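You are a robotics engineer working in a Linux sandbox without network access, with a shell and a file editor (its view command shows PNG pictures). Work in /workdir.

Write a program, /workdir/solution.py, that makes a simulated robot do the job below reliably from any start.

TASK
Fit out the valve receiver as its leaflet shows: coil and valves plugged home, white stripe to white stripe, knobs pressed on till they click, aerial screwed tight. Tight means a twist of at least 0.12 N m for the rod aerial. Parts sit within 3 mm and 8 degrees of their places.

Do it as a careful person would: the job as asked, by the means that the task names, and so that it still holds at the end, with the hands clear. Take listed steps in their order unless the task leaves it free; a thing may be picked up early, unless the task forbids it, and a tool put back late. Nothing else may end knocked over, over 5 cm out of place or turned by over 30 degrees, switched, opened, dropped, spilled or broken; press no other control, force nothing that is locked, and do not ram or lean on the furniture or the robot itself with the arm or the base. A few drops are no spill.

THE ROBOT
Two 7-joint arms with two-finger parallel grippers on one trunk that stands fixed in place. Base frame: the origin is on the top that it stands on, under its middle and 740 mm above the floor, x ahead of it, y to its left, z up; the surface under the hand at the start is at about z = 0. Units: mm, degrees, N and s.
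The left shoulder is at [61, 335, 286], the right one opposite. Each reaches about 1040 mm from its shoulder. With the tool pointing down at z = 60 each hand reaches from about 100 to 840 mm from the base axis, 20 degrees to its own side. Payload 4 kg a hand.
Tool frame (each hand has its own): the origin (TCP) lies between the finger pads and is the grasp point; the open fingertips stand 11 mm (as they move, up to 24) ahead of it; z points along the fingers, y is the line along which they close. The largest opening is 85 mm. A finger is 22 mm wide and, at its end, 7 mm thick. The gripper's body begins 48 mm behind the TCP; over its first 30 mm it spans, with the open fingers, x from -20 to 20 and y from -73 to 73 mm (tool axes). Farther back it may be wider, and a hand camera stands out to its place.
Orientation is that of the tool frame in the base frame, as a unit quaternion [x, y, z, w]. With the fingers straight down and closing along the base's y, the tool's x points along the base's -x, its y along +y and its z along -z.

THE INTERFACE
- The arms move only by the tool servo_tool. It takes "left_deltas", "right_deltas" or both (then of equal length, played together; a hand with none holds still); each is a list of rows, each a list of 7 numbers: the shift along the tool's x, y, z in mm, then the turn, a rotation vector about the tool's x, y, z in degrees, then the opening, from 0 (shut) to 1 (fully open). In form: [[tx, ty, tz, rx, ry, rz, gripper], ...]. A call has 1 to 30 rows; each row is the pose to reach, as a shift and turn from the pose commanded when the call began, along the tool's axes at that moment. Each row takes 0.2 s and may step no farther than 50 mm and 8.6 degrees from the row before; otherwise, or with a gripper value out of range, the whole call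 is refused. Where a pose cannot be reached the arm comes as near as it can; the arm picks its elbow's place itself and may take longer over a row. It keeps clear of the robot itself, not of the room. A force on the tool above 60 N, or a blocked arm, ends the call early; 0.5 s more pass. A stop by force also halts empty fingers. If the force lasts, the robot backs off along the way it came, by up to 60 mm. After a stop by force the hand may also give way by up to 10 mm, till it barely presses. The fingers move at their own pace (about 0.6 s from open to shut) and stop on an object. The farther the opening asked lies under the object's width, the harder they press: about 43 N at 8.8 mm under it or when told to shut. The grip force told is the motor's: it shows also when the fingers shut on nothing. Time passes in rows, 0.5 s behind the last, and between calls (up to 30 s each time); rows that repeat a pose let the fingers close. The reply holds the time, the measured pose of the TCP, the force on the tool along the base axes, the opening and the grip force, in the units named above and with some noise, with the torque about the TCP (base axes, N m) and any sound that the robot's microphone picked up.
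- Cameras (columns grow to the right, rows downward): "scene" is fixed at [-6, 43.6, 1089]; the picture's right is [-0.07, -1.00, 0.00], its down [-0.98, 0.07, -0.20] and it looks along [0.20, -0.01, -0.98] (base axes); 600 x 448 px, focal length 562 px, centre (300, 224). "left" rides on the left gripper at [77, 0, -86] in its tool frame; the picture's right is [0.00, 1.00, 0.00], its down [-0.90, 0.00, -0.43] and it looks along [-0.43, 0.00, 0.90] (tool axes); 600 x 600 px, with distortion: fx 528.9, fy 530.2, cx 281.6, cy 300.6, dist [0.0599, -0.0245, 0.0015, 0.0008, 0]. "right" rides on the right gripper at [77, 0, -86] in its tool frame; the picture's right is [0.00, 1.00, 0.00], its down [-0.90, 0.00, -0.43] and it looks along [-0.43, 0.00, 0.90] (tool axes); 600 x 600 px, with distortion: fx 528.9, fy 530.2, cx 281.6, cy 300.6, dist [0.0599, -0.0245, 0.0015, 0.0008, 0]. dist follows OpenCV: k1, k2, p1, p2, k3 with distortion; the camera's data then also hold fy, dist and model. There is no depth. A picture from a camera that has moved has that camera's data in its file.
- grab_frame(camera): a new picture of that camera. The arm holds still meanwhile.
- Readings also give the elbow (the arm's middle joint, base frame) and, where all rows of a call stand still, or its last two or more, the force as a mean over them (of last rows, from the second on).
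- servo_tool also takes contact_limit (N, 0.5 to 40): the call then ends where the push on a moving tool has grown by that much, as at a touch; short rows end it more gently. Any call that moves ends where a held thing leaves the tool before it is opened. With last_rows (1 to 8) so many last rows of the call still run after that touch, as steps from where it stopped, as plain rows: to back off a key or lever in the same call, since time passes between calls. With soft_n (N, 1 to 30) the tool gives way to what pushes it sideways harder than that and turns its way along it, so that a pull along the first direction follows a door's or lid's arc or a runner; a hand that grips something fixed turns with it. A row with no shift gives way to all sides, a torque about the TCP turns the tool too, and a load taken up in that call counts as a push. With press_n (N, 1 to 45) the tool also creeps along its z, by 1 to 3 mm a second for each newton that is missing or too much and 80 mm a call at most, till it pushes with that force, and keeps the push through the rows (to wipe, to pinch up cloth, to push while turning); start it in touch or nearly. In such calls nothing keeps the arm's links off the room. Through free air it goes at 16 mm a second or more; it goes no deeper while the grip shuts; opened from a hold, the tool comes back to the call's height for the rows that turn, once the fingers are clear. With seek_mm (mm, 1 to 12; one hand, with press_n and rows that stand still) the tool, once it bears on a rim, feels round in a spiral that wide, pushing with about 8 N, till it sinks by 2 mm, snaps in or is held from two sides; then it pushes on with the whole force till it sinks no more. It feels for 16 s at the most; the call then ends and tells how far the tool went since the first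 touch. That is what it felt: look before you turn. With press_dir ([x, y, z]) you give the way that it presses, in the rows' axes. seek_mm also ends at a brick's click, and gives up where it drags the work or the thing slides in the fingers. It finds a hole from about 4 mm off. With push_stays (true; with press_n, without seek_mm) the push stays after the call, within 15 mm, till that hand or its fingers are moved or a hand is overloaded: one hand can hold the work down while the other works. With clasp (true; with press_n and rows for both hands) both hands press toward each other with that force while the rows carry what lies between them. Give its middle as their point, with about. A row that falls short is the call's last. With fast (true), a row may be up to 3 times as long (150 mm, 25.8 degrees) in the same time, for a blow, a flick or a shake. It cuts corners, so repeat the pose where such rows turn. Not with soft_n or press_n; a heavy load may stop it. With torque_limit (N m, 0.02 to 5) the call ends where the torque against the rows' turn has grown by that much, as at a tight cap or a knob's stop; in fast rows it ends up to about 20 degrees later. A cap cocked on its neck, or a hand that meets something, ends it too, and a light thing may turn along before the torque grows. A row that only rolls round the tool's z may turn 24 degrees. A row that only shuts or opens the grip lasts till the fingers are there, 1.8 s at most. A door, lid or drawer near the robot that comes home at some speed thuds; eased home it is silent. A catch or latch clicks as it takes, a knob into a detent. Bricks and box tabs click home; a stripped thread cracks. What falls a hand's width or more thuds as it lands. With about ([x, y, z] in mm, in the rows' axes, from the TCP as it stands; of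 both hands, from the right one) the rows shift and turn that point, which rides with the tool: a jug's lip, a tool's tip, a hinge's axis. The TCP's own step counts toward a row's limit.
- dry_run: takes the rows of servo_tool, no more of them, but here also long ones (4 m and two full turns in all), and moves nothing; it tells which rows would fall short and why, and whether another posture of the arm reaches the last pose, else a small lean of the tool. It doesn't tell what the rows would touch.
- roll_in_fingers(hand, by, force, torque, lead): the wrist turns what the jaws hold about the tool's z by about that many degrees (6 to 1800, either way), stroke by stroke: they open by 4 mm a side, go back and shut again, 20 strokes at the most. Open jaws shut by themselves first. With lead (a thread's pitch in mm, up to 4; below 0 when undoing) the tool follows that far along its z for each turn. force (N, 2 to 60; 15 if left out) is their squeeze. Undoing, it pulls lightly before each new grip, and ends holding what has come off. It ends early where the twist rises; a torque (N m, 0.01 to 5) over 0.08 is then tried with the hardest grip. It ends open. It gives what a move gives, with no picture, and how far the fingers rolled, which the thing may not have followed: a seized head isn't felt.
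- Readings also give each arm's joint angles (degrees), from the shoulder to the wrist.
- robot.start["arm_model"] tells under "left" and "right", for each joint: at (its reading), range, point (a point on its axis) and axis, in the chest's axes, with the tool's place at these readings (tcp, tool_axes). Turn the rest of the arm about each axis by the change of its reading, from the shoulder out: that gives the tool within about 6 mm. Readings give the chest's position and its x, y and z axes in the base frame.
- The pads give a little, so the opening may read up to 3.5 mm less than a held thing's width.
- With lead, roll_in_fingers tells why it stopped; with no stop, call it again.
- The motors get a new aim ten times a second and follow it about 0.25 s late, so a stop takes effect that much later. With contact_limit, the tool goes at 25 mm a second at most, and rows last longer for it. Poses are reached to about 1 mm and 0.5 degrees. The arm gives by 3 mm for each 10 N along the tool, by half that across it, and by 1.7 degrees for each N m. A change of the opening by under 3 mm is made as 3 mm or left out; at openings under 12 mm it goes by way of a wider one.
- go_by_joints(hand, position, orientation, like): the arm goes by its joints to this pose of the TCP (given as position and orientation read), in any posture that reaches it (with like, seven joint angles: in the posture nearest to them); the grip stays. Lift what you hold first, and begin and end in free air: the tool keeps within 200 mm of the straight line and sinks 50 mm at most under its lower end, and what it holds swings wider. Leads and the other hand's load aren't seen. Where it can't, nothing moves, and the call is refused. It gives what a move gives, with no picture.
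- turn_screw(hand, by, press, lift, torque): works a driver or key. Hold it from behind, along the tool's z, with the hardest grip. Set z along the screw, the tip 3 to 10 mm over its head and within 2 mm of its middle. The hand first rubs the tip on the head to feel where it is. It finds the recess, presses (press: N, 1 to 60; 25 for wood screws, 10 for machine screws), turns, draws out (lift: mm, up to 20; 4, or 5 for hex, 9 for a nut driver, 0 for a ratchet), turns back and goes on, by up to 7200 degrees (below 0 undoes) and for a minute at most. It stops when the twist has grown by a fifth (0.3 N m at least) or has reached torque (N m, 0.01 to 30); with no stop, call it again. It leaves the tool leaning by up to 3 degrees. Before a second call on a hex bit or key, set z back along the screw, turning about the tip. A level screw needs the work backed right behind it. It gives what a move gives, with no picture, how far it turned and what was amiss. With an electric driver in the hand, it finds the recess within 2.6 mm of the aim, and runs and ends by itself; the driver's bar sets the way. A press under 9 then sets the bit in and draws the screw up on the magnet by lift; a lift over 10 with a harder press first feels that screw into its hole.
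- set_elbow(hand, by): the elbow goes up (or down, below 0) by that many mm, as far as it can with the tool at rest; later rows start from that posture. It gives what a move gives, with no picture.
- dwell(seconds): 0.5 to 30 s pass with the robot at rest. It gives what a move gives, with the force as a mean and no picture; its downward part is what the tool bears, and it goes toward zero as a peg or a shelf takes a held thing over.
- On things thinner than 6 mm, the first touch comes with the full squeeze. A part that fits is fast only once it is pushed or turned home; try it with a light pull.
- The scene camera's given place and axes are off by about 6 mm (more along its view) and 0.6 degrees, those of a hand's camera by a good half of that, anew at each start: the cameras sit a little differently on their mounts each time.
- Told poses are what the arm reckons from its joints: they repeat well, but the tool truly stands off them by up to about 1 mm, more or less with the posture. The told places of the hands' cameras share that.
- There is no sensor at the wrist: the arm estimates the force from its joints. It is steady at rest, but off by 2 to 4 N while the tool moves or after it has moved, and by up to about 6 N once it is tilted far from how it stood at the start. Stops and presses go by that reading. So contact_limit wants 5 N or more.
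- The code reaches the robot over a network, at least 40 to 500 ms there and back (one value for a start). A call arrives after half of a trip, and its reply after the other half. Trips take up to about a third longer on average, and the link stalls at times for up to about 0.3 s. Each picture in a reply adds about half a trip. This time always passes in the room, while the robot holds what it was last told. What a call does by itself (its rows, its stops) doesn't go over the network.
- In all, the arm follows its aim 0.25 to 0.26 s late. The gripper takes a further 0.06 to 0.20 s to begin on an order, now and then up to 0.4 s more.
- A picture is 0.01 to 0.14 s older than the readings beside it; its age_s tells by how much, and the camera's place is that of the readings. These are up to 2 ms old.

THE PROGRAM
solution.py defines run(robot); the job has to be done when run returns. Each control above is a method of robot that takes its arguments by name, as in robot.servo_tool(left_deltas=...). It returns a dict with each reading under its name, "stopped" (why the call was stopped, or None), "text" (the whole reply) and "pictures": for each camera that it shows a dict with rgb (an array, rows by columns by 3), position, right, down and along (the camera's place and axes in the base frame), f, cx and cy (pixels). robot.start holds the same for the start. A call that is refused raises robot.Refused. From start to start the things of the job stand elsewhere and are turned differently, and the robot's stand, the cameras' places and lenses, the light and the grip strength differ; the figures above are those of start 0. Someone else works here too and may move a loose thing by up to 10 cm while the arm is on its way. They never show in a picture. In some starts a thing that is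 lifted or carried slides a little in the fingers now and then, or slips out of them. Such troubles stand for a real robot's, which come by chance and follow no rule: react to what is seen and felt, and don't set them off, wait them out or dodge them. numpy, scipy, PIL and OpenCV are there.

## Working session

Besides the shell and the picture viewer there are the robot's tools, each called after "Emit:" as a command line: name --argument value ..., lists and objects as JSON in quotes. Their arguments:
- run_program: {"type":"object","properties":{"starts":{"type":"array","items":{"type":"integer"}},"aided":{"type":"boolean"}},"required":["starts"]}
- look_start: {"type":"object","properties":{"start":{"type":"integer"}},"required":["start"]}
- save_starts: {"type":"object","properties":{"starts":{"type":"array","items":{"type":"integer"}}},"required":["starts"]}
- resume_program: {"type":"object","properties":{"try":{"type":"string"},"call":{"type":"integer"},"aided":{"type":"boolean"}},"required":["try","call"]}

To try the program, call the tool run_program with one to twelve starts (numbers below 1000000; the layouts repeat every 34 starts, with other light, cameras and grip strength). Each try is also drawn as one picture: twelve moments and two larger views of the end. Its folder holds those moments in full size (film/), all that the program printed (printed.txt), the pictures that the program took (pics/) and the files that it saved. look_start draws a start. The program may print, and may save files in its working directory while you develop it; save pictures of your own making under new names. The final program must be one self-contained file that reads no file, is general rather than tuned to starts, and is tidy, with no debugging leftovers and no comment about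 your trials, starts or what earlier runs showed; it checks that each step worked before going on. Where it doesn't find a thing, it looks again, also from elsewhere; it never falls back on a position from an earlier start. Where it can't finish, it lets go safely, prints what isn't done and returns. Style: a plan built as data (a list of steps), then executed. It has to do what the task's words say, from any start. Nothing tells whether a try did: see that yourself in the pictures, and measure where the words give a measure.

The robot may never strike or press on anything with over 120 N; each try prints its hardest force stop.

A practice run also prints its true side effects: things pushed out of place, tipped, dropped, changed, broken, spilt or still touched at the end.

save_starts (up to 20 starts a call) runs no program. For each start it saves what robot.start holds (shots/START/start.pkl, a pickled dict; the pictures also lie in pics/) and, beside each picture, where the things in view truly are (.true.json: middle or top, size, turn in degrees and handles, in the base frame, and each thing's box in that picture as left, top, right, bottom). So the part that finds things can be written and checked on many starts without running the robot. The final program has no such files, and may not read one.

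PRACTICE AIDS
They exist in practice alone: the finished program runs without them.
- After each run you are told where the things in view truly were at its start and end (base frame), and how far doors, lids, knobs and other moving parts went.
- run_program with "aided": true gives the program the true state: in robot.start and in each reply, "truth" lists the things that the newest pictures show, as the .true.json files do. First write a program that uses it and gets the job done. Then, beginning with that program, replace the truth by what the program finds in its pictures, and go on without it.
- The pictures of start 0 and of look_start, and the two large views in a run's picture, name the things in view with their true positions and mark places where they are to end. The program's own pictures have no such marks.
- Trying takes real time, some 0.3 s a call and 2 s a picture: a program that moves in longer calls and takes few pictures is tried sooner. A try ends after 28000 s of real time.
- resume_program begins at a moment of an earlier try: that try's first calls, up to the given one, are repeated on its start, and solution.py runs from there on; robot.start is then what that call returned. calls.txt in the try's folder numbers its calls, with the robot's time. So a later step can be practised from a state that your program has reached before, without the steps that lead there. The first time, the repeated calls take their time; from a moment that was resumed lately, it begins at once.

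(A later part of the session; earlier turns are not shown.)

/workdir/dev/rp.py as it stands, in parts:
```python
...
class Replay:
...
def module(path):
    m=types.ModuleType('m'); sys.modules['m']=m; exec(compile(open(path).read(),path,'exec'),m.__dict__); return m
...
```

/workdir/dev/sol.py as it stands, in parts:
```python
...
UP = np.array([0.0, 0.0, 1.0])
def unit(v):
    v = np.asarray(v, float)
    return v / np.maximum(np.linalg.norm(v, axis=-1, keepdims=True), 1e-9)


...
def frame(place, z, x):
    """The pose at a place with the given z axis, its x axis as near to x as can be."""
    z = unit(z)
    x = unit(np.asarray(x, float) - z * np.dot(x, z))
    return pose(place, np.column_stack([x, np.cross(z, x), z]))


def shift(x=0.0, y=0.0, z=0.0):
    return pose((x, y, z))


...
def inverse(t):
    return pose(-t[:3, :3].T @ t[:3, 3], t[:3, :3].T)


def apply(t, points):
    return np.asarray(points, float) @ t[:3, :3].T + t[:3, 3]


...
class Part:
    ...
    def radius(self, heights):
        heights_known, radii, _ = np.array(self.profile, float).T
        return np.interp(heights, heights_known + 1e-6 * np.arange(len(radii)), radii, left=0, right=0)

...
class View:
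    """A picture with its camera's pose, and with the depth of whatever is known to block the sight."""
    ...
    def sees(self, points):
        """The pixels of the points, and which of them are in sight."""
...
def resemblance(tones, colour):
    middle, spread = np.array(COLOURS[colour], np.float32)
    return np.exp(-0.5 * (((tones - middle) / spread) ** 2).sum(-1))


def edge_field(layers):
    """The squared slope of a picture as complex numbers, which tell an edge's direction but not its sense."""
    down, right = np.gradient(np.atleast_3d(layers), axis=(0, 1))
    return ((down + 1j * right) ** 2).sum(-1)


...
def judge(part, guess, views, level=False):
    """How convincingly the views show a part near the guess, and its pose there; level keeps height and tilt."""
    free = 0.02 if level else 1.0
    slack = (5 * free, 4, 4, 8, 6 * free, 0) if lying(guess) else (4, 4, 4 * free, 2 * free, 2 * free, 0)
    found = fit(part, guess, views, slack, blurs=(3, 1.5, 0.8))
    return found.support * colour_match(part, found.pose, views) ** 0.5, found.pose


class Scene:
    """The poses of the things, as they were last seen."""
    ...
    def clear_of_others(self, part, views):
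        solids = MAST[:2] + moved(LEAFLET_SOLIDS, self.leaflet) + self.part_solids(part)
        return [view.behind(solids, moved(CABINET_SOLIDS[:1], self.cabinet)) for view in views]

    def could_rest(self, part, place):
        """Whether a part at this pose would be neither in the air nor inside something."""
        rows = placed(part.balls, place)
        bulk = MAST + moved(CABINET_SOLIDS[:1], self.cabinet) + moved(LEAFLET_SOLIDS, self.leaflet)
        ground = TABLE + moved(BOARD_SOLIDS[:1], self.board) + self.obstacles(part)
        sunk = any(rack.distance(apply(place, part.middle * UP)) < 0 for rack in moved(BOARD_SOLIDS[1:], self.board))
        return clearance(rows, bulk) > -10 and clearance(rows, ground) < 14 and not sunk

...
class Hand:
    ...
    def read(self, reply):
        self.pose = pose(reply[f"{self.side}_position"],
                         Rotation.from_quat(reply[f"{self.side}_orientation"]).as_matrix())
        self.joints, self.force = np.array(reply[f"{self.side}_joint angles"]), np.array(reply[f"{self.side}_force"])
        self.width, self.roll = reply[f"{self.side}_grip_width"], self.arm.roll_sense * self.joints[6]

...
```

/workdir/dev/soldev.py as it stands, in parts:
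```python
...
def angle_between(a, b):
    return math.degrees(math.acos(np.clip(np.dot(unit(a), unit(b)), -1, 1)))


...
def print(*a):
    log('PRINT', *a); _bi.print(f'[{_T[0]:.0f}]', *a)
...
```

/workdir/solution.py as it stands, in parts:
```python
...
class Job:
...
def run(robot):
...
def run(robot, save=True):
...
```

View /workdir/tmp/a.png

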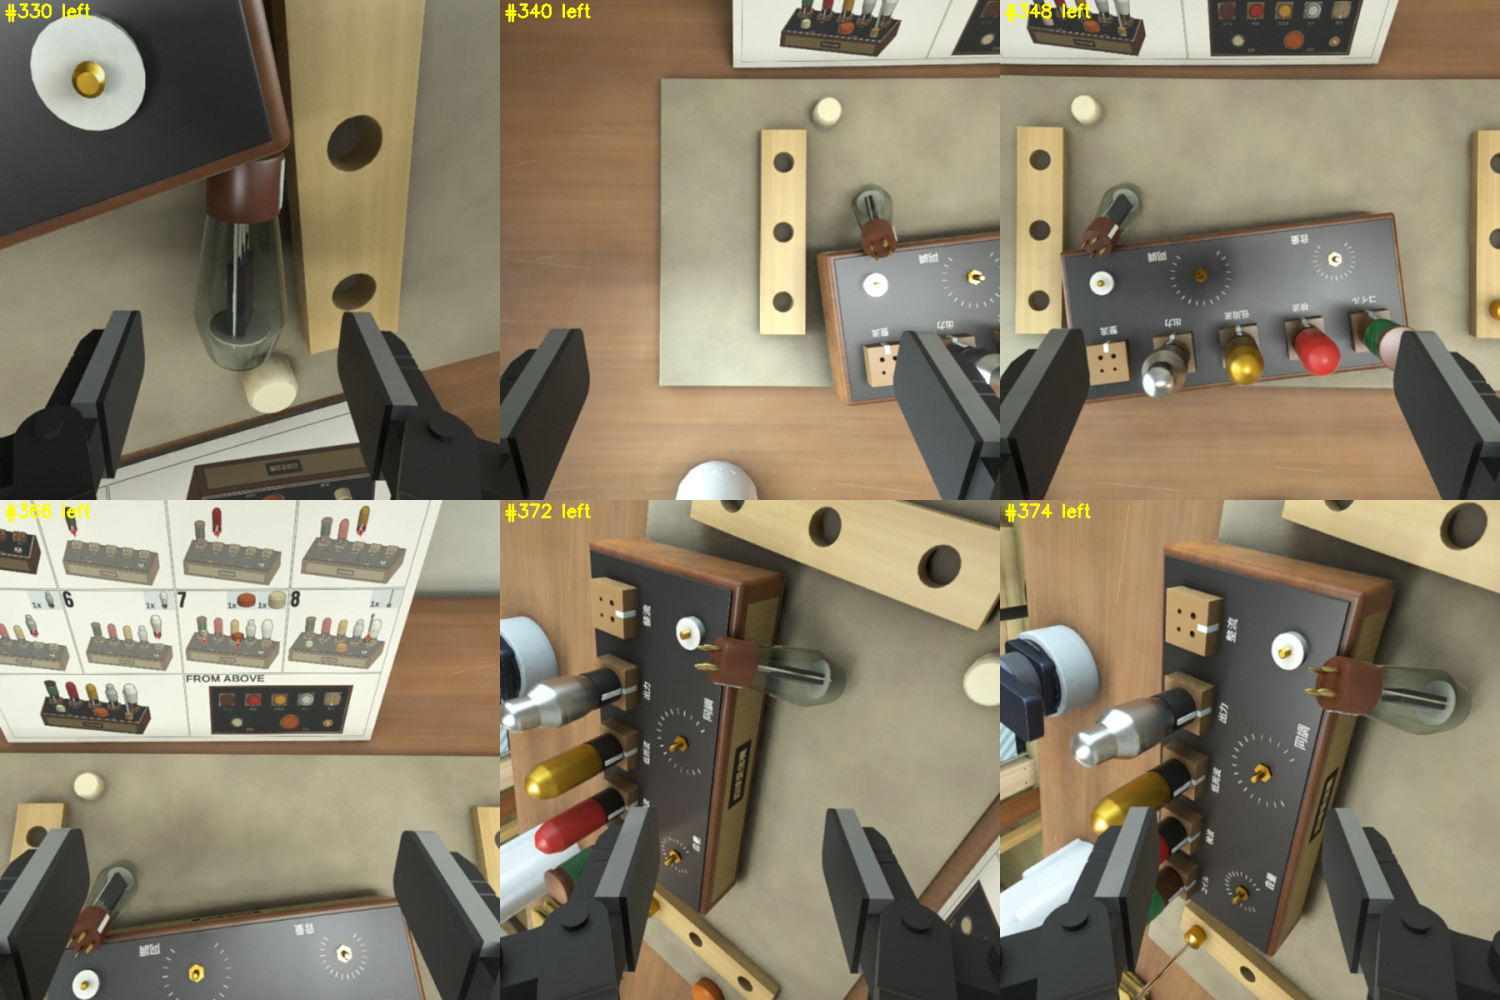

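```bash
cd /workdir && cat dev/rp.py; cat tmp/t65.py | head -50; sed -n '/^COLOURS/,/^}/p' dev/s3_things.py; grep -n "RACK\|^BOARD_SOLIDS\|^CABINET_TOP\|PANEL" dev/s3_things.py; grep -n "pic \|find rod" runs/034_start84/log.txt | awk -F: '$2+0>1500' | head -24
```

```text
"""offline replay: exec(open) the run's own solution.py (or current dev source) against its recorded replies"""
import sys,pickle,glob,cv2,numpy as np,types,os
sys.path.insert(0,'/workdir/dev'); sys.path.insert(0,'/workdir/tmp')
from mont import mont
class Refused(Exception): pass
class End(BaseException): pass
class Replay:
    Refused=Refused
    def __init__(s,d,upto=None):
        s.d=d; r=pickle.load(open(d+'/rec.pkl','rb')); s.start=r['start']; s.calls=r['calls']; s.n=0; s.upto=upto or len(s.calls)
        s.files=sorted((f for f in glob.glob(d+'/pics/*.png') if not os.path.basename(f).startswith('000_')),key=lambda f:int(os.path.basename(f).split('_')[0])); s.k=0
    def __getattr__(s,name):
        def call(**k):
            if s.n>=s.upto: raise End
            n,a,r=s.calls[s.n]; s.n+=1
            if n!=name: print('DIVERGED at',s.n,n,name); raise End
            if isinstance(r,str): raise Refused(r)
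            r=dict(r); r['pictures']={c:dict(p) for c,p in r['pictures'].items()}
            for c,p in r['pictures'].items():
                p['rgb']=cv2.imread(s.files[s.k])[...,::-1]; s.k+=1
            return r
        return call
def module(path):
    m=types.ModuleType('m'); sys.modules['m']=m; exec(compile(open(path).read(),path,'exec'),m.__dict__); return m
def draw(m,shape,T,v,size=300,half=75,text=''):
    L=v.at(m.inverse(T)@v.pose); P,D=shape.edges(L.pose[:3,3]); uv,ok=L.sees(P)
    c0=np.array([[0,0,shape.middle]]); c=L.sees(c0)[0][0]; h=half*v.focal[0]/np.linalg.norm(L.pose[:3,3]-c0); s=size/2/h
    im=cv2.warpAffine(v.rgb[...,::-1].astype(np.uint8),np.array([[s,0,size/2-s*c[0]],[0,s,size/2-s*c[1]]]),(size,size),flags=cv2.INTER_CUBIC)
    for u,o in zip((uv-c)*s+size/2,ok): cv2.circle(im,(int(u[0]*8),int(u[1]*8)),3,(0,255,0) if o else (0,0,255),-1,cv2.LINE_AA,3)
    cv2.putText(im,text,(3,12),0,0.42,(0,255,255),1)
    return im
def fits(d,upto=None,keep=lambda n,shape,fn:True):
    """replays and returns the module and all fits as (call number, caller, shape, start, result, views)"""
    m=module(d+'/solution.py'); R=Replay(d,upto); out=[]; f0=m._fit0
    def f(shape,start,views,*a,**k):
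        r=f0(shape,start,views,*a,**k); fr=sys._getframe(2); names=[]
        while fr and len(names)<4: names.append(fr.f_code.co_name); fr=fr.f_back
        fn='<'.join(names)
        if keep(R.n,shape,fn): out.append((R.n,fn,shape,start,r,views))
        return r
    m._fit0=f; m._bi=types.SimpleNamespace(print=lambda *a:None)
    try: m.run(R,save=False)
    except End: pass
    return m,out
if __name__=='__main__':
    d=sys.argv[1]; ns=[int(x) for x in sys.argv[2].split(',')]; name=sys.argv[3]; half=float(sys.argv[4]) if len(sys.argv)>4 else 70
    m,F=fits(d,max(ns),lambda n,s,fn:n in ns and name in getattr(s,'name','cab') and '_sc' not in fn)
    ims=[]
    for n in ns:
        c=[f for f in F if f[0]==n]
        if c:
            f=c[-1] if 'check_hold' not in c[-1][1] else max(c,key=lambda f:f[4].support)
            ims+=[draw(m,f[2],f[4].pose,v,400,half,f'#{n} {f[1][:24]} {f[4].support:.2f}') for v in f[4].views[-4:]]
    mont(ims,min(4,len(ims)),'/workdir/tmp/a.png')
import sys; sys.path.insert(0,'/workdir/dev')
from rp import *
np.set_printoptions(suppress=True,precision=2,linewidth=200)
d=sys.argv[1]
m,F=fits(d,40,lambda n,s,fn:'calibrate' in fn or 'camera_offset' in fn or '<genexpr>' in fn)
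np.set_printoptions(suppress=True,precision=2,linewidth=200)
F=[f for f in F if f[2] is m.CABINET]
for f in F:
    if 'calibrate' in f[1].split('<')[1]: print(f[0],len(f[5]),round(f[4].support,2),m._six(f[3]),m._six(f[4].pose),{k:m._six(v) for k,v in f[4].mounts.items()})
    elif len(f[5])==1 and f[4].support>0.6: print('   ',f[0],round(f[4].support,2),m._six(f[4].pose))
f=[f for f in F if 'calibrate' in f[1].split('<')[1]][-1]
mont([draw(m,f[2],f[4].pose,v,520,180,v.camera) for v in f[4].views[:6]],3,'/workdir/tmp/a.png')
COLOURS = {
    "green": ((-0.60, 0.45, -0.35), (0.28, 0.28, 0.8)),
    "red": ((0.90, 0.10, 0.0), (0.30, 0.18, 0.9)),
    "gold": ((0.28, 1.05, -0.1), (0.14, 0.33, 0.9)),
    "orange": ((0.56, 0.60, 0.05), (0.17, 0.30, 0.7)),
    "cream": ((0.05, 0.16, 0.58), (0.09, 0.11, 0.30)),
    "silver": ((0.03, 0.07, 0.3), (0.10, 0.11, 0.50)),
    "glass": ((0.00, 0.13, -0.3), (0.11, 0.14, 0.50)),
    "black": ((0.04, 0.05, -0.75), (0.13, 0.15, 0.45)),
    "brown": ((0.40, 0.21, -0.42), (0.17, 0.13, 0.45)),
    "panel": ((0.04, 0.00, -0.3), (0.11, 0.11, 0.45)),
    "tan": ((0.30, 0.33, 0.6), (0.11, 0.14, 0.50)),
    "wood": ((0.17, 0.35, 0.4), (0.09, 0.11, 0.35)),
    "beige": ((0.09, 0.18, 0.0), (0.09, 0.12, 0.50)),
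    "paper": ((0.03, 0.04, 0.5), (0.09, 0.10, 0.45)),
}
61:BOARD_TOP, RACK_TOP = 9.0, 25.0
62:RACKS = [rectangle(0, y, 110, 24) for y in (-245, 245)]
63:RACK_HOLES = [(75, 245), (0, 245), (-75, 245), (75, -245), (-5, -245)]
66:    [(rectangle(0, 0, 170, 380), BOARD_TOP, 6)] + [(rack, RACK_TOP, 3) for rack in RACKS]
67:    + [(circle(*hole, 11, 16), RACK_TOP, 3) for hole in RACK_HOLES],
68:    [("wood", 1.0, RACKS, []),
72:BOARD_SOLIDS = [box((-170, -380, 0), (170, 380, BOARD_TOP))] + [
73:    box((*rack[0], 0), (*rack[2], RACK_TOP)) for rack in RACKS]
87:CABINET_TOP, PANEL = 89.0, -14.5
96:    + [(rectangle(radius, 0, 2, 0.5) @ turn(z=angle)[:2, :2].T + shaft, PANEL, 3)
103:CABINET_SOLIDS = ([box((-166, -77, -90), (166, 76, PANEL), 1)]
104:                  + [box((x - 18, y - 18, PANEL), (x + 18, y + 18, 0)) for x, y in SOCKETS]
105:                  + [rod((*post, PANEL), (*post, -3), 4) for post in SHAFTS + [STUD]])
1069:1523.6         #700 pic left
1072:1528.6         #703 pic right
1074:1534.9         #705 pic right
1077:1543.6         #708 pic left
1079:1543.6         find rod aerial False -
1080:1543.6         find rod aerial False -
1082:1555.2         #710 pic left
1084:1557.7         #712 pic right
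1086:1561.6         #714 pic right
1089:1568.5         #717 pic left
1091:1568.5         find rod aerial False -
1092:1568.5         find rod aerial False -
1094:1580.7         #719 pic left
1096:1584.8         #721 pic right
1098:1591.7         #723 pic right
1101:1600.5         #726 pic left
1103:1600.5         find rod aerial True 0.38 [437.3  90.1  74. ] [-95  18  27]
1112:1613.0           #732 pic left
1114:1614.6           #734 pic left
1121:1630.5         #737 pic left
1140:1647.6         #746 pic left
1142:1651.3         #748 pic right
1144:1657.5         #750 pic right
1147:1666.2         #753 pic left
```

```bash
cd /workdir && mkdir -p tmp/tb && cat > tmp/t69.py <<'EOF'
"""collect (scene, views) of look_over_table rounds"""
import sys; sys.path.insert(0,'/workdir/dev')
from rp import *
def grab(d,upto,name,first):
    m=module(d+'/solution.py'); R=Replay(d,upto); m._bi=types.SimpleNamespace(print=lambda *a:None); rounds=[]
    f0=m.Job.look_over_table
    def f(j,*a):
        r=f0(j,*a); rounds.append(r); return r
    m.Job.look_over_table=f
    try: m.run(R,save=False)
    except End: pass
    J=m.JOB[0]; S=J.scene
    V=J.overview if first else sum(rounds[-3:],[])
    out=dict(scene=(S.board,S.leaflet,S.cabinet,{p.name:T for p,T in S.loose.items()},[p.name for p in S.seated]),
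      views=[{k:(x.astype(np.uint8) if k=='rgb' else x.astype(np.float16) if k=='tones' else x) for k,x in v.__dict__.items() if k not in('solids','walls')} for v in V])
    pickle.dump(out,open(f'/workdir/tmp/tb/{name}.pkl','wb'))
for a in sys.argv[1:]:
    d,n,first=a.split(':'); grab('runs/'+d,int(n),d+('_o' if first=='o' else '_l'),first=='o')
EOF
(python tmp/t69.py 038_start109:366:l 038_start10{2,3,4,5,6,7}:27:o & python tmp/t69.py 034_start84:726:l 038_start1{08,09,10,11,12,13}:27:o; wait); ls -la tmp/tb; sed -n 25,42p runs/038_start102/log.txt | cut -c1-100; sed -n '/^class Solid/,/^class Arm/p' dev/s2_shapes.py
```

```text
total 329168
drwxr-xr-x  2 agent agent     4096 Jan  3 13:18 .
drwxr-xr-x 15 agent agent     4096 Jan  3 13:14 ..
-rw-r--r--  1 agent agent 56166934 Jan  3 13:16 034_start84_l.pkl
-rw-r--r--  1 agent agent 18724165 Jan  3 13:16 038_start102_o.pkl
-rw-r--r--  1 agent agent 18724165 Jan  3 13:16 038_start103_o.pkl
-rw-r--r--  1 agent agent 18724165 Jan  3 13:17 038_start104_o.pkl
-rw-r--r--  1 agent agent 18724165 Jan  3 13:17 038_start105_o.pkl
-rw-r--r--  1 agent agent 18724165 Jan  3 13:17 038_start106_o.pkl
-rw-r--r--  1 agent agent 18724165 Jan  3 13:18 038_start107_o.pkl
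-rw-r--r--  1 agent agent 18724165 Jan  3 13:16 038_start108_o.pkl
-rw-r--r--  1 agent agent 56167415 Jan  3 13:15 038_start109_l.pkl
-rw-r--r--  1 agent agent 18724165 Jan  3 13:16 038_start109_o.pkl
-rw-r--r--  1 agent agent 18724165 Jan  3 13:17 038_start110_o.pkl
-rw-r--r--  1 agent agent 18724165 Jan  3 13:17 038_start111_o.pkl
-rw-r--r--  1 agent agent 18724165 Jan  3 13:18 038_start112_o.pkl
-rw-r--r--  1 agent agent 18724165 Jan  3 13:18 038_start113_o.pkl
  74.7   #21 go_by r [ 237.7 -117.3  250.1] J [ 31   1 -19 117   0  62   0] F [-0.1  0.  -1.2] w 85.
  74.7   #22 pic right
  81.3   #23 go_by r [ 237.6 -117.9  250.6] J [  31    0  -19  118    0   62 -109] F [-1.   0.9 -1.3
  81.3   #24 pic right
  81.3 colour_cast  -0.053 -0.057
  81.3 colour_cast  -0.003 -0.026
  81.3 > find_parts 
  81.3   find red valve True 0.57 [213.4 368.1  20.2] [-35 -94   4]
  81.3   find orange knob True 0.46 [ 411.5 -357.1    9.8] [  2   1 100]
  81.3   find green coil True 0.37 [ 388.7 -236.9   26.7] [98 19  3]
  81.3   find rod aerial True 0.56 [ 230.  -279.5   24.9] [ -1  -1 100]
  81.3   find gold valve True 0.52 [ 320.  -328.    24.9] [   0 -100    0]
  81.3   find cream knob True 0.53 [453.3 219.5   9.2] [ -3  -2 100]
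  81.3   find silver valve True 0.51 [410.3 250.1  21.3] [-88  48   5]
  81.3   find clear valve True 0.38 [262.7 316.2  23.9] [ 70 -71   8]
  81.3 > push_home green coil
  81.3   > pick_up green coil
  81.3     > close_in green coil
class Solid:
    """A box with rounded edges; a rod is such a box with no thickness of its own."""

    def __init__(self, place, half, radius=0.0):
        self.pose, self.half, self.radius = place, np.asarray(half, float), radius

    def moved(self, t):
        return Solid(t @ self.pose, self.half, self.radius)

    def distance(self, points):
        beyond = np.abs((points - self.pose[:3, 3]) @ self.pose[:3, :3]) - self.half
        return np.linalg.norm(np.maximum(beyond, 0), axis=-1) + np.minimum(beyond.max(-1), 0) - self.radius

    def hides(self, points):
        """Which of the points lie behind the box, seen from the origin."""
        eye, ways = inverse(self.pose)[:3, 3], points @ self.pose[:3, :3] + 1e-9
        enter, leave = ((side * np.sign(ways) * (self.half + self.radius) - eye) / ways for side in (-1, 1))
        return np.maximum(enter.max(-1), 0) < np.minimum(leave.min(-1), 1)

    def grid(self, gap):
        """Points on the faces of the box, before its edges are rounded."""
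        steps = [np.linspace(-h, h, math.ceil(2 * h / gap) + 1) for h in self.half]
        points = np.array(list(itertools.product(*steps)))
        return apply(self.pose, points[(np.abs(points) >= self.half - 1e-6).any(1)])


def box(low, high, radius=0.0):
    low, high = np.asarray(low, float), np.asarray(high, float)
    return Solid(pose((low + high) / 2), np.maximum(np.abs(high - low) / 2 - radius, 0), radius)


def rod(a, b, radius, wide=0.0):
    """A rod from a to b; with wide, a slab that reaches so much farther along x."""
    a, b = np.asarray(a, float), np.asarray(b, float)
    across = (1, 0, 0) if abs(unit(b - a)[0]) < 0.9 else (0, 1, 0)
    return Solid(frame((a + b) / 2, b - a, across), (wide, 0, np.linalg.norm(b - a) / 2), radius)


def moved(solids, t):
    return [solid.moved(t) for solid in solids]


def balls(solids):
    """Rows of x, y, z and radius that stand in for the solids when these move."""
    grids = [solid.grid(max(solid.radius, 7.0)) for solid in solids]
    return np.vstack([np.c_[grid, np.full(len(grid), solid.radius)] for grid, solid in zip(grids, solids)])


def placed(rows, poses):
    """The balls at one pose, or at each of a stack of poses."""
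    poses = np.asarray(poses)
    points = rows[:, :3] @ np.swapaxes(poses[..., :3, :3], -1, -2) + poses[..., None, :3, 3]
    return np.concatenate([points, np.broadcast_to(rows[:, 3:], (*points.shape[:-1], 1))], -1)


def clearance(rows, solids, enough=60.0):
    """The least gap between a set of balls (or each of a stack of sets) and the solids."""
    points = rows[..., :3].reshape(-1, 3)
    low, high = points.min(0), points.max(0)
    reach = np.linalg.norm(high - low) / 2 + rows[..., 3].max() + enough
    gap = np.full(rows.shape[:-2], enough)
    for solid in solids:
        if solid.distance((low + high) / 2) < reach:
            gap = np.minimum(gap, (solid.distance(rows[..., :3]) - rows[..., 3]).min(-1))
    return gap


# ---------------------------------------------------------------------------------------------
# The robot's shape and kinematics
# ---------------------------------------------------------------------------------------------

FULL_OPENING = 85.0
WRIST = 310.0
CAMERA = frame((77, 0, -86), (-0.43, 0, 0.903), (0, 1, 0))
MAST = [rod((0, 0, 0), (0, 0, 30), 50), box((-115, -28, 78), (75, 28, 104), 4), rod((0, 0, 100), (-260, 0, 1000), 17)]


def fingertip(opening):
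    """How far the fingertips stand ahead of the TCP."""
    return math.sqrt(57.0 ** 2 - (opening / 2 - 6.3) ** 2) - 33.0


def finger_solids(opening):
    tip, gap, solids = fingertip(opening), opening / 2, []
    for side in (-1, 1):
        knee = (0, side * (gap + 25), tip - 53)
        solids += [box((-11, side * gap, tip - 38), (11, side * (gap + 7.5), tip), 1),
                   box((-8, side * (gap + 7), tip - 38), (8, side * (gap + 13), tip - 7), 3),
                   rod((0, side * (gap + 7), tip - 38), knee, 7, wide=6),
                   rod(knee, (0, side * (56 + gap / 5), -77), 8, wide=6)]
    return solids


PALM = [box((-20, -42, -90), (20, 42, -48), 16), rod((0, 0, -122), (0, 0, -150), 41),
        box((-21, -21, -26), (21, 21, 2), 12).moved(CAMERA), box((-55, -25, -124), (-20, 25, -84), 14),
        box((30, -48, -172), (82, 48, -136), 16)]


@functools.lru_cache(maxsize=None)
def hand_balls(opening):
    return balls(finger_solids(opening) + PALM)


class Arm:
```

```bash
cd /workdir && cat > tmp/tum.py <<'EOF'
def likeness(part, trials, views, fields):
    """How well the views show a part's colours and flanks, for rows that each hold its middle and its direction."""
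    heights = np.linspace(4, part.length - 8, 10)
    points = trials[:, None, :3] + (heights - part.middle)[:, None] * unit(trials[:, None, 3:])
    colours, flanks, looks = np.zeros((3, len(trials), len(heights)))
    for view, field in zip(views, fields):
        near = view.sees(trials[:, :3])[1]
        pixels, seen = view.sees(points[near])
        across = unit(pixels[:, -1:, ::-1] - pixels[:, :1, ::-1]) * (1, -1)
        radii = part.radius(heights) * view.focal[0] / apply(inverse(view.pose), trials[near, :3])[:, 2:]
        left, middle, right = (tuple(np.clip(pixels + side * radii[..., None] * across + 0.5, 0, len(field) - 1)
                                     .astype(int).transpose(2, 0, 1)[::-1]) for side in (-1, 0, 1))
        tones = view.tones[middle]
        colours[near] += seen * sum(resemblance(tones, colour) * ((low < heights) & (heights <= high))
                                    for low, high, colour in part.bands)
        flanks[near] += seen * ((field[left] + field[right]) * (across @ (-1j, 1)) ** 2).real
        looks[near] += seen
    colours, flanks = colours / (looks + PRIOR), flanks / (looks + PRIOR)
    bands = [colours[:, (low < heights) & (heights <= high)].mean(1) for low, high, _ in part.bands]
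    return (BASE + flanks.mean(1)) * np.prod(bands, 0) ** (POW / len(bands))

PRIOR,BASE,POW,SIG=1,0.2,1,2
N0,STEPS=120000,30
def search_any_tilt(part, views, count):
    """The poses at which a part best matches the views: random ones, of which the better are bettered step by step."""
    fields = [edge_field(view.tones) for view in views]
    fields = [gaussian_filter(field / (np.abs(field) + 0.004), SIG) for field in fields]
    random, found = np.random.default_rng(), []
    trials = np.c_[random.uniform((50, -600, 15), (700, 500, 110), (N0, 3)), unit(random.normal(size=(N0, 3)))]
    scores = likeness(part, trials, views, fields)
    for kept, step in zip(np.geomspace(6000, 300, STEPS), np.geomspace(1, 0.15, STEPS)):
        order = np.argsort(-scores)[:int(kept)]
        trials, scores = trials[order], scores[order]
        others = trials + step * random.normal(size=trials.shape) * np.repeat((10, 0.5), 3)
        other_scores = likeness(part, others, views, fields)
        trials, scores = np.where((other_scores > scores)[:, None], others, trials), np.maximum(scores, other_scores)
    while len(found) < count and scores.max() > 0:
        middle, axis = trials[scores.argmax()].reshape(2, 3)
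        found.append((frame(middle, axis, UP) @ shift(z=-part.middle), scores.max()))
        scores[np.linalg.norm(trials[:, :3] - middle, axis=1) < 16] = 0
    return found
EOF
cat > tmp/t70.py <<'EOF'
import sys,time; sys.path.insert(0,'/workdir/dev')
from rp import *
from scipy.ndimage import gaussian_filter
m=module('/workdir/dev/sol.py'); m.gaussian_filter=gaussian_filter
np.set_printoptions(suppress=True,precision=2,linewidth=200)
P={p.name.split()[0]:p for p in m.PARTS}; PN={p.name:p for p in m.PARTS}
def load(name):
    r=pickle.load(open(f'/workdir/tmp/tb/{name}.pkl','rb')); S=m.Scene()
    S.board,S.leaflet,S.cabinet,lo,se=r['scene']; S.loose={PN[k]:T for k,T in lo.items()}; S.seated=[PN[k] for k in se]
    V=[]
    for d in r['views']:
        v=m.View.__new__(m.View); v.__dict__.update(d); v.rgb=v.rgb.astype(np.float32); v.tones=v.tones.astype(np.float32); v.solids=[]; v.walls=[]; V.append(v)
    return S,V
def show(S,V,p,n=5):
    S.loose.pop(p,None); W=S.clear_of_others(p,V); t=time.time(); G=m.search_any_tilt(p,W,n); print(p.name,len(V),'views',f'{time.time()-t:.1f}s')
    for g,q in G:
        s,T=m.judge(p,m.judge(p,g,W)[1],W); print(f'   {q:.3f}',m.apply(g,p.middle*m.UP).round(),g[:3,2],f'-> {s:.2f}',m.apply(T,p.middle*m.UP).round(),T[:3,2],S.could_rest(p,T))
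if __name__=='__main__':
    exec(open('/workdir/tmp/tum.py').read(),m.__dict__)
    for name,p in (('038_start109_l','clear'),('034_start84_l','rod')):
        S,V=load(name)
        for W in (V[:4],V[4:8],V[8:],V): show(S,W,P[p],4)
EOF
python tmp/t70.py
```

```text
clear valve 4 views 1.4s
   0.238 [385. 170.  52.] [ 0.63 -0.18 -0.76] -> 0.37 [375. 172.  54.] [ 0.59 -0.14 -0.79] True
   0.216 [380. 165.  69.] [ 0.54 -0.15 -0.83] -> 0.32 [375. 171.  57.] [ 0.56 -0.1  -0.83] True
   0.206 [362. 134.  85.] [ 0.28 -0.96 -0.06] -> 0.20 [362. 135.  78.] [ 0.18 -0.98  0.05] True
   0.205 [363. 132.  54.] [ 0.26 -0.89 -0.37] -> 0.11 [360. 139.  54.] [ 0.12 -0.93 -0.36] False
clear valve 4 views 1.2s
   0.268 [379. 170.  52.] [ 0.52 -0.2  -0.83] -> 0.38 [375. 171.  54.] [ 0.59 -0.14 -0.8 ] True
   0.240 [364. 137.  82.] [ 0.26 -0.96  0.12] -> 0.21 [362. 136.  80.] [ 0.23 -0.97  0.04] True
   0.229 [363. 129.  63.] [ 0.12 -0.89 -0.44] -> 0.15 [360. 134.  73.] [ 0.06 -0.85 -0.53] False
   0.221 [367. 134.  98.] [ 0.25 -0.7   0.67] -> 0.22 [365. 136.  97.] [ 0.24 -0.77  0.59] True
clear valve 4 views 1.1s
   0.284 [373. 169.  41.] [ 0.29 -0.14 -0.95] -> 0.27 [375. 168.  37.] [ 0.34 -0.23 -0.91] True
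   0.234 [370. 172.  25.] [ 0.21 -0.08 -0.98] -> 0.22 [368. 174.  27.] [ 0.2  -0.05 -0.98] True
   0.213 [382. 166.  82.] [ 0.39  0.05 -0.92] -> 0.34 [382. 162.  91.] [ 0.38  0.03 -0.93] False
   0.212 [387. 178.  54.] [ 0.82  0.08 -0.57] -> 0.24 [383. 177.  63.] [ 0.8  -0.05 -0.6 ] True
clear valve 12 views 3.1s
   0.384 [380. 172.  51.] [ 0.61 -0.1  -0.79] -> 0.35 [375. 172.  54.] [ 0.59 -0.14 -0.79] True
   0.311 [365. 135.  78.] [ 0.19 -0.97 -0.18] -> 0.20 [361. 136.  75.] [ 0.21 -0.98 -0.05] True
   0.304 [372. 175.  73.] [ 0.49 -0.22 -0.84] -> 0.29 [372. 172.  63.] [ 0.5  -0.21 -0.84] True
   0.293 [363. 142.  93.] [ 0.21 -0.97 -0.14] -> 0.20 [361. 137.  78.] [ 0.26 -0.97  0.01] True
rod aerial 4 views 1.2s
   0.295 [457. 128.  56.] [ 0.44  0.6  -0.67] -> 0.45 [458. 126.  54.] [ 0.56  0.57 -0.6 ] True
   0.259 [378. 107.  84.] [-0.99  0.13  0.09] -> 0.21 [378. 103.  74.] [-0.97  0.25  0.05] False
   0.253 [389. 114.  49.] [-0.76  0.26 -0.6 ] -> 0.15 [387. 114.  48.] [-0.77  0.31 -0.56] True
   0.240 [423.  42.  96.] [-0.19 -0.97 -0.15] -> 0.26 [426.  45.  87.] [-0.18 -0.96 -0.22] True
rod aerial 4 views 1.1s
   0.400 [455. 125.  54.] [ 0.42  0.46 -0.78] -> 0.56 [458. 125.  52.] [ 0.56  0.54 -0.63] True
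   0.272 [445. 108. 134.] [ 0.37  0.34 -0.86] -> 0.20 [446. 109. 133.] [ 0.37  0.33 -0.87] False
   0.267 [459. 136.  71.] [ 0.49  0.84 -0.24] -> 0.43 [460. 131.  57.] [ 0.58  0.65 -0.49] True
   0.256 [380. 107.  76.] [-0.93  0.25 -0.25] -> 0.28 [378. 102.  69.] [-0.97  0.15 -0.21] False
rod aerial 4 views 1.1s
   0.342 [452. 111.  45.] [ 0.41  0.21 -0.89] -> 0.36 [453. 110.  42.] [ 0.47  0.28 -0.84] True
   0.274 [453. 143.  86.] [0.45 0.89 0.  ] -> 0.31 [456. 142.  83.] [ 0.53  0.85 -0.05] True
   0.219 [379. 103.  92.] [-0.8   0.16 -0.58] -> 0.25 [380. 101.  92.] [-0.82  0.23 -0.52] True
   0.211 [467. 138.  27.] [0.62 0.47 0.63] -> 0.30 [470. 138.  20.] [0.61 0.51 0.61] False
rod aerial 12 views 2.9s
   0.463 [456. 117.  51.] [ 0.52  0.34 -0.78] -> 0.51 [458. 125.  52.] [ 0.56  0.54 -0.63] True
   0.402 [373. 105.  86.] [-0.97  0.17 -0.17] -> 0.30 [377. 101.  66.] [-0.95  0.14 -0.27] False
   0.359 [445. 138. 105.] [0.32 0.84 0.45] -> 0.25 [447. 139. 104.] [0.37 0.85 0.38] True
   0.341 [ 165. -586.   91.] [ 0.21 -0.19 -0.96] -> 0.25 [ 165. -588.   93.] [ 0.24 -0.18 -0.95] False
```

```bash
cd /workdir && cat > tmp/t71.py <<'EOF'
from t70 import *
import collections
exec(open('/workdir/tmp/tum.py').read(),m.__dict__)
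for kv in sys.argv[1:]: exec(kv,m.__dict__)
rank=collections.Counter(); miss=[]; t=time.time()
for s in range(102,114):
    S,V=load(f'038_start{s}_o')
    for p in m.PARTS:
        if p not in S.loose: continue
        T=S.loose[p]; W=S.clear_of_others(p,V); G=m.search_any_tilt(p,W,6)
        k=next((i for i,(g,q) in enumerate(G) if np.linalg.norm(m.apply(g,p.middle*m.UP)-m.apply(T,p.middle*m.UP))<14 and (p.kind=='knob' or m.angle_between(g[:3,2],T[:3,2])<22)),9)
        rank[k]+=1
        if k>3: miss.append((s,p.name.split()[0],k))
print(sys.argv[1:],sorted(rank.items()),f'{time.time()-t:.0f}s',collections.Counter(x[1] for x in miss))
EOF
cd tmp; export OMP_NUM_THREADS=1; (python t71.py; python t71.py POW=0.5 ) & (python t71.py N0=300000 STEPS=60); wait
```

```text
[] [(0, 48), (1, 4), (2, 1), (3, 4), (4, 2), (5, 1), (9, 36)] 150s Counter({'rod': 12, 'clear': 8, 'red': 7, 'silver': 6, 'gold': 3, 'green': 2, 'orange': 1})
['POW=0.5'] [(0, 49), (1, 7), (2, 3), (3, 2), (4, 1), (9, 34)] 152s Counter({'rod': 12, 'clear': 10, 'red': 5, 'gold': 3, 'silver': 2, 'green': 2, 'orange': 1})
['N0=300000', 'STEPS=60'] [(0, 53), (1, 6), (2, 2), (3, 2), (5, 1), (9, 32)] 320s Counter({'rod': 11, 'red': 8, 'silver': 5, 'clear': 5, 'gold': 3, 'orange': 1})
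```

```bash
cd /workdir && cat > tmp/t72.py <<'EOF'
from t70 import *
exec(open('/workdir/tmp/tum.py').read(),m.__dict__)
for kv in sys.argv[1:]: exec(kv,m.__dict__)
for s in range(102,106):
    S,V=load(f'038_start{s}_o')
    F=[m.edge_field(v.tones) for v in V]; F=[gaussian_filter(f/(np.abs(f)+0.004),m.SIG) for f in F]
    for p in m.PARTS:
        if p not in S.loose: continue
        T=S.loose[p]; W=S.clear_of_others(p,V); G=m.search_any_tilt(p,W,6); c=m.apply(T,p.middle*m.UP)
        k=next((i for i,(g,q) in enumerate(G) if np.linalg.norm(m.apply(g,p.middle*m.UP)-c)<14 and (p.kind=='knob' or m.angle_between(g[:3,2],T[:3,2])<22)),9)
        if k>2: print(s,p.name,k,c.round(),f'true {m.likeness(p,np.r_[c,T[:3,2]][None],W,F)[0]:.2f}',sum(v.sees(c[None])[1][0] for v in W),*[f'| {q:.2f} {m.apply(g,p.middle*m.UP).round()} {g[2,2]:.1f}' for g,q in G[:3]])
EOF
cd tmp; python t72.py
```

```text
102 red valve 9 [199. 329.  22.] true 0.29 1 | 0.31 [204. 334.  34.] 0.6 | 0.31 [208. 330.  52.] 0.4 | 0.30 [196. 336.  11.] -0.5
102 clear valve 9 [298. 280.  28.] true 0.17 2 | 0.22 [301. 300.  60.] -0.9 | 0.22 [300. 297.  30.] 0.7 | 0.21 [279. 285.   7.] 0.7
102 rod aerial 9 [ 229. -280.   87.] true 0.23 1 | 0.41 [ 336. -367.   21.] -1.0 | 0.36 [ 336. -348.   85.] 0.7 | 0.31 [ 331. -391.  109.] 0.9
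103 red valve 5 [153. -51.  22.] true 0.29 2 | 0.34 [154. -47.  21.] -0.5 | 0.32 [164. -43.  53.] -0.3 | 0.31 [176. -32.  85.] 0.8
103 silver valve 9 [274. 372.  13.] true 0.28 1 | 0.29 [280. 358.  45.] -0.7 | 0.28 [281. 356.  66.] -0.8 | 0.27 [285. 354.  94.] -0.8
103 clear valve 5 [373. 310.  28.] true 0.21 1 | 0.29 [387. 304.  67.] -0.9 | 0.29 [394. 304.  45.] -1.0 | 0.28 [383. 305.  85.] 0.8
103 rod aerial 9 [ 231. -232.   87.] true 0.15 1 | 0.32 [ 310. -283.   47.] 0.1 | 0.29 [ 317. -305.   99.] 0.8 | 0.28 [ 328. -321.  100.] 1.0
104 red valve 9 [225. 124.  23.] true 0.31 1 | 0.33 [237. 116.  54.] -0.6 | 0.33 [230. 121.  17.] 0.9 | 0.31 [233. 121.  38.] -0.5
104 clear valve 9 [495.  87.  30.] true 0.25 2 | 0.23 [513.  96.  21.] 0.6 | 0.22 [489.  84.  53.] 0.2 | 0.22 [510.  86.  34.] -0.7
104 rod aerial 9 [ 282. -331.   89.] true 0.24 2 | 0.37 [ 380. -402.   76.] 0.4 | 0.37 [ 381. -413.   91.] 0.8 | 0.36 [ 378. -375.   62.] 0.1
105 red valve 9 [191. 267.  22.] true 0.34 1 | 0.36 [198. 272.  42.] -0.5 | 0.35 [211. 279.  76.] -0.8 | 0.34 [205. 278.  56.] -0.7
105 clear valve 9 [451. 351.  31.] true 0.13 1 | 0.20 [504. -86.  73.] 0.1 | 0.20 [491. -74. 103.] -0.5 | 0.20 [ 511. -104.   56.] -0.3
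105 rod aerial 9 [ 281. -230.   87.] true 0.21 2 | 0.29 [ 406. -302.   84.] 0.6 | 0.28 [ 392. -293.   67.] 0.2 | 0.28 [ 464. -332.   41.] -0.3
```

```bash
cd /workdir && tmp/L 038 103 620 992 170 | sed 's/J \[[^]]*\]//' | grep -v "servo\|go_by\|confirm_cab\|knob\|aerial\|> \|clear valve\|every row" | cut -c1-150 | head -90; grep "find silver" runs/038_start103/log.txt | head -2
```

```text
 623.1 #270 pic left
 623.1 TROUBLE there is no room to take hold of the silver valve
 623.1 PRINT Trouble: there is no room to take hold of the silver valve.
 632.4 #273 pic left
 635.9 #275 pic right
 641.9 #277 pic right
 649.6 #280 pic left
 649.6 find silver valve True 0.62 [277.5 324.9 11.8] [-7 100 3]
 649.6 TROUBLE there is no room to take hold of the silver valve
 649.6 PRINT Trouble: there is no room to take hold of the silver valve.
 660.1 #282 pic left
 663.6 #284 pic right
 669.7 #286 pic right
 677.3 #289 pic left
 677.3 find silver valve True 0.62 [277.4 324.8 12.3] [-7 100 3]
 677.3 TROUBLE there is no room to take hold of the silver valve
 677.3 PRINT Trouble: there is no room to take hold of the silver valve.
 688.5 #291 pic left
 691.9 #293 pic right
 698.0 #295 pic right
 705.7 #298 pic left
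 705.7 find silver valve True 0.40 [283.4 363.3 18.7] [-2 -2 100]
 705.7 choose_grasp silver valve left cost 10 w 36/56 at [283. 364.3 72.4] lean 7 on part [0.5 2. 53.6]
 724.6 #305 pic left
 726.1 #307 pic left
 726.1 confirm silver valve False 0.20 [283.4 363.3 18.7] [-2 -2 100]
 726.1 confirm silver valve False 0.20 [283.4 363.3 18.7] [-2 -2 100]
 726.1 find silver valve False 0.20 [283.4 363.3 18.7] [-2 -2 100]
 726.1 TROUBLE the silver valve is not where it was
 726.1 PRINT Trouble: the silver valve is not where it was.
 739.2 #311 pic left
 742.6 #313 pic right
 748.7 #315 pic right
 756.3 #318 pic left
 756.3 find silver valve False -
 756.3 find silver valve False -
 771.1 #320 pic left
 773.3 #322 pic right
 777.0 #324 pic right
 782.9 #327 pic left
 782.9 find silver valve False -
 782.9 find silver valve False -
 798.6 #329 pic left
 802.4 #331 pic right
 809.2 #333 pic right
 817.3 #336 pic left
 817.3 find silver valve True 0.33 [360.9 196.7 90.4] [3 2 100]
 817.3 choose_grasp silver valve left cost 7 w 36/56 at [362.6 198.1 144.2] lean 2 on part [0. 0. 53.8]
 839.4 #343 pic left
 841.8 #345 pic left
 841.8 confirm silver valve False 0.11 [360.9 196.7 90.4] [3 2 100]
 841.8 confirm silver valve False 0.11 [360.9 196.7 90.4] [3 2 100]
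 841.8 find silver valve False 0.11 [360.9 196.7 90.4] [3 2 100]
 841.8 TROUBLE the silver valve is not where it was
 841.8 PRINT Trouble: the silver valve is not where it was.
 854.9 #348 pic left
 858.4 #350 pic right
 864.4 #352 pic right
 872.1 #355 pic left
 872.1 find silver valve False -
 872.1 find silver valve False -
 887.4 #357 pic left
 889.6 #359 pic right
 893.2 #361 pic right
 899.1 #364 pic left
 899.1 find silver valve False -
 899.1 find silver valve False -
 914.6 #366 pic left
 918.4 #368 pic right
 925.1 #370 pic right
 933.2 #373 pic left
 933.2 find silver valve False -
 933.2 find silver valve True 0.58 [277.5 324.6 15.4] [-8 100 3]
 933.2 choose_grasp silver valve left cost 18 w 28/48 at [275.1 406.1 36.5] lean 16 on part [-18.6 -3.9 82.]
 961.2 #380 pic left
 962.6 #382 pic left
 962.6 confirm silver valve True 0.59 [279.2 323.2 21.2] [-8 100 -3]
 962.6 confirm silver valve True 0.58 [279.2 323.2 21.7] [-8 100 -3]
 962.6 choose_grasp silver valve left cost 23 w 29/49 at [277.6 342.6 38.8] lean 26 on part [-17.7 0. 18.9]
 973.3 #388 pic left
 974.7 #390 pic left
 974.7 confirm silver valve True 0.67 [278.2 321.7 21.8] [-9 100 -3]
 974.7 choose_grasp silver valve left cost 22 w 29/49 at [280.7 337.6 39.9] lean 18 on part [-18.6 -3.9 15.]
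 979.0 #393 pic left
 979.0 confirm silver valve True 0.59 [278.6 321.6 21.8] [-11 99 -3]
 979.0 confirm silver valve True 0.59 [278.6 321.6 21.9] [-11 99 -3]
 979.0 choose_grasp silver valve left cost 19 w 29/49 at [280.8 337.6 40.] lean 18 on part [-18.6 -3.9 15.]
 989.7 #399 pic left
 989.7 check_hold left [-8.9 -0.1 16.5] [98. 0.4 -19.9]
  81.0   find silver valve True 0.63 [277.5 325.   12. ] [ -7 100   3]
 649.6       find silver valve True 0.62 [277.5 324.9  11.8] [ -7 100   3]
```

```bash
cd /workdir && tmp/L 038 102 360 640 170 | sed 's/J \[[^]]*\]//' | grep  "choose_grasp\|TROUBLE\|'cl'\|REFUSED\|put_down\|no clear" | cut -c1-170 | head -60
```

```text
 365.8 #154 servo r [292.1 -161.7 155.1]  F [0.2 0.6 1.] w 30.4 38.4 tz -0.04 {'cl': 6.0} STOP
 367.3 #155 servo r [292.1 -161.8 150.8]  F [0.9 0.7 0.7] w 30.4 37.4 tz 0.16 {'cl': 6.0} STOP
 368.5 #156 servo r [292.1 -161.8 150.6]  F [-0.1 -0.4 0.1] w 30.4 37.4 tz 0.11 {'cl': 6.0} STOP
 379.5 choose_grasp gold valve right cost 7 w 29/49 at [319.9 -339. 38.3] lean 0 on part [-13.4 -0. 11.]
 386.1 choose_grasp gold valve right cost 8 w 29/49 at [320.9 -339.7 37.6] lean 0 on part [-13.4 0. 11.]
 390.1 choose_grasp gold valve right cost 8 w 29/49 at [321.3 -339.5 39.6] lean 1 on part [-13.4 -0. 11.]
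 395.3 #180 servo r [321.1 -340.4 56.7]  F [0.1 0.9 0.2] w 48.7 0.1 tz 0.01 {'cl': 8} STOP
 396.4 #181 servo r [321.4 -340.3 56.8]  F [-0.1 1.4 0.1] w 48.7 0.1 tz -0.01 {'cl': 8} STOP
 396.4 TROUBLE something is in the way of the fingers at the gold valve
 399.1 choose_grasp gold valve right cost 12 w 29/49 at [321.3 -339.5 39.6] lean 1 on part [-13.4 -0. 11.]
 412.3 choose_grasp gold valve right cost 28 w 30/50 at [296.6 -328.6 44.3] lean 24 on part [-17.7 -7.8 66.]
 424.9 choose_grasp gold valve right cost 27 (array([1.1, -28. , 0.]), True) w 0/0 at [277.5 -317.7 60.8] lean 14 on part [-37.9 3.1 47.7]
 434.1 choose_grasp gold valve right cost 37 w 29/37 at [246.4 -330.9 44.] lean 26 on part [-17.4 -7.7 15.]
 442.4 choose_grasp gold valve right cost 33 w 30/43 at [284.2 -329.3 41.9] lean 24 on part [-17.7 -7.8 54.]
 450.5 choose_grasp gold valve right cost 27 (array([1.1, -28. , 0.]), True) w 0/0 at [277.4 -317.6 61.4] lean 14 on part [-37.9 3.1 47.9]
 459.7 choose_grasp gold valve right cost 28 w 30/50 at [296.5 -329.3 43.3] lean 24 on part [-17.7 -7.8 66.]
 470.1 choose_grasp gold valve right cost 27 (array([1.1, -28. , 0.]), True) w 0/0 at [277.4 -317.7 60.9] lean 14 on part [-37.9 3.1 48.]
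 479.1 choose_grasp gold valve right cost 19 (array([0.6, -28. , 0.]), True) w 0/0 at [278.5 -318.6 62.1] lean 14 on part [-37.7 3.1 48.7]
 485.4 choose_grasp gold valve right cost 27 w 30/50 at [285. -329.6 44.] lean 24 on part [-17.7 -7.8 54.]
 497.8 choose_grasp gold valve right cost 27 (array([1.1, -28. , 0.]), True) w 0/0 at [277.5 -317.8 61.1] lean 14 on part [-37.9 3.1 47.7]
 507.0 choose_grasp gold valve right cost 28 w 30/50 at [296.6 -329.3 44.] lean 24 on part [-17.7 -7.8 66.]
 517.8 choose_grasp gold valve right cost 27 (array([1.1, -28. , 0.]), True) w 0/0 at [277.6 -317.7 61.2] lean 14 on part [-37.9 3.1 47.8]
 526.9 choose_grasp gold valve right cost 28 w 30/50 at [296.7 -329.1 43.3] lean 24 on part [-17.7 -7.8 66.]
 526.9 TROUBLE the gold valve keeps turning up elsewhere
 526.9 choose_grasp gold valve right cost 20 w 30/50 at [296.7 -329.1 43.3] lean 24 on part [-17.7 -7.8 66.]
 540.2 choose_grasp gold valve right cost 32 w 30/43 at [284.3 -328.3 41.6] lean 24 on part [-17.7 -7.8 54.]
 547.8 choose_grasp gold valve right cost 22 w 30/50 at [272.4 -329. 42.4] lean 24 on part [-17.7 -7.8 42.]
 556.8 #298 servo r [271.9 -329. 42.2]  F [-0.1 -0.9 -0.3] w 50.5 0.0 tz 0.48 {'cl': 8}
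 561.8 > put_down right
 577.0 #304 servo r [311.1 25.3 44.1]  F [0.4 -0.5 0.8] w 30.4 38.3 tz 0.04 {'cl': 5.0} STOP
 578.1 #305 servo r [311.1 25.2 44.1]  F [0.5 -0.4 0.7] w 30.4 38.3 tz 0.04 {'cl': 5.0} STOP
 582.1 choose_grasp gold valve left cost 10 w 29/49 at [332.7 46.7 38.2] lean 0 on part [-12.2 -5.5 11.]
 595.7 choose_grasp gold valve left cost 11 w 29/49 at [327.4 49. 36.9] lean 0 on part [-12.2 -5.5 11.]
 599.5 choose_grasp gold valve left cost 10 w 29/49 at [327.3 49.2 36.9] lean 0 on part [-12.2 -5.5 11.]
 604.8 #322 servo l [327.1 49.2 36.4]  F [-1.2 1.3 1.8] w 49.3 0.0 tz 0.18 {'cl': 8}
 622.9 #333 servo r [350.3 -34.9 307.6]  F [0.6 -0.2 0.6] w 53.6 0.0 tz 0.38 {'cl': 8}
```

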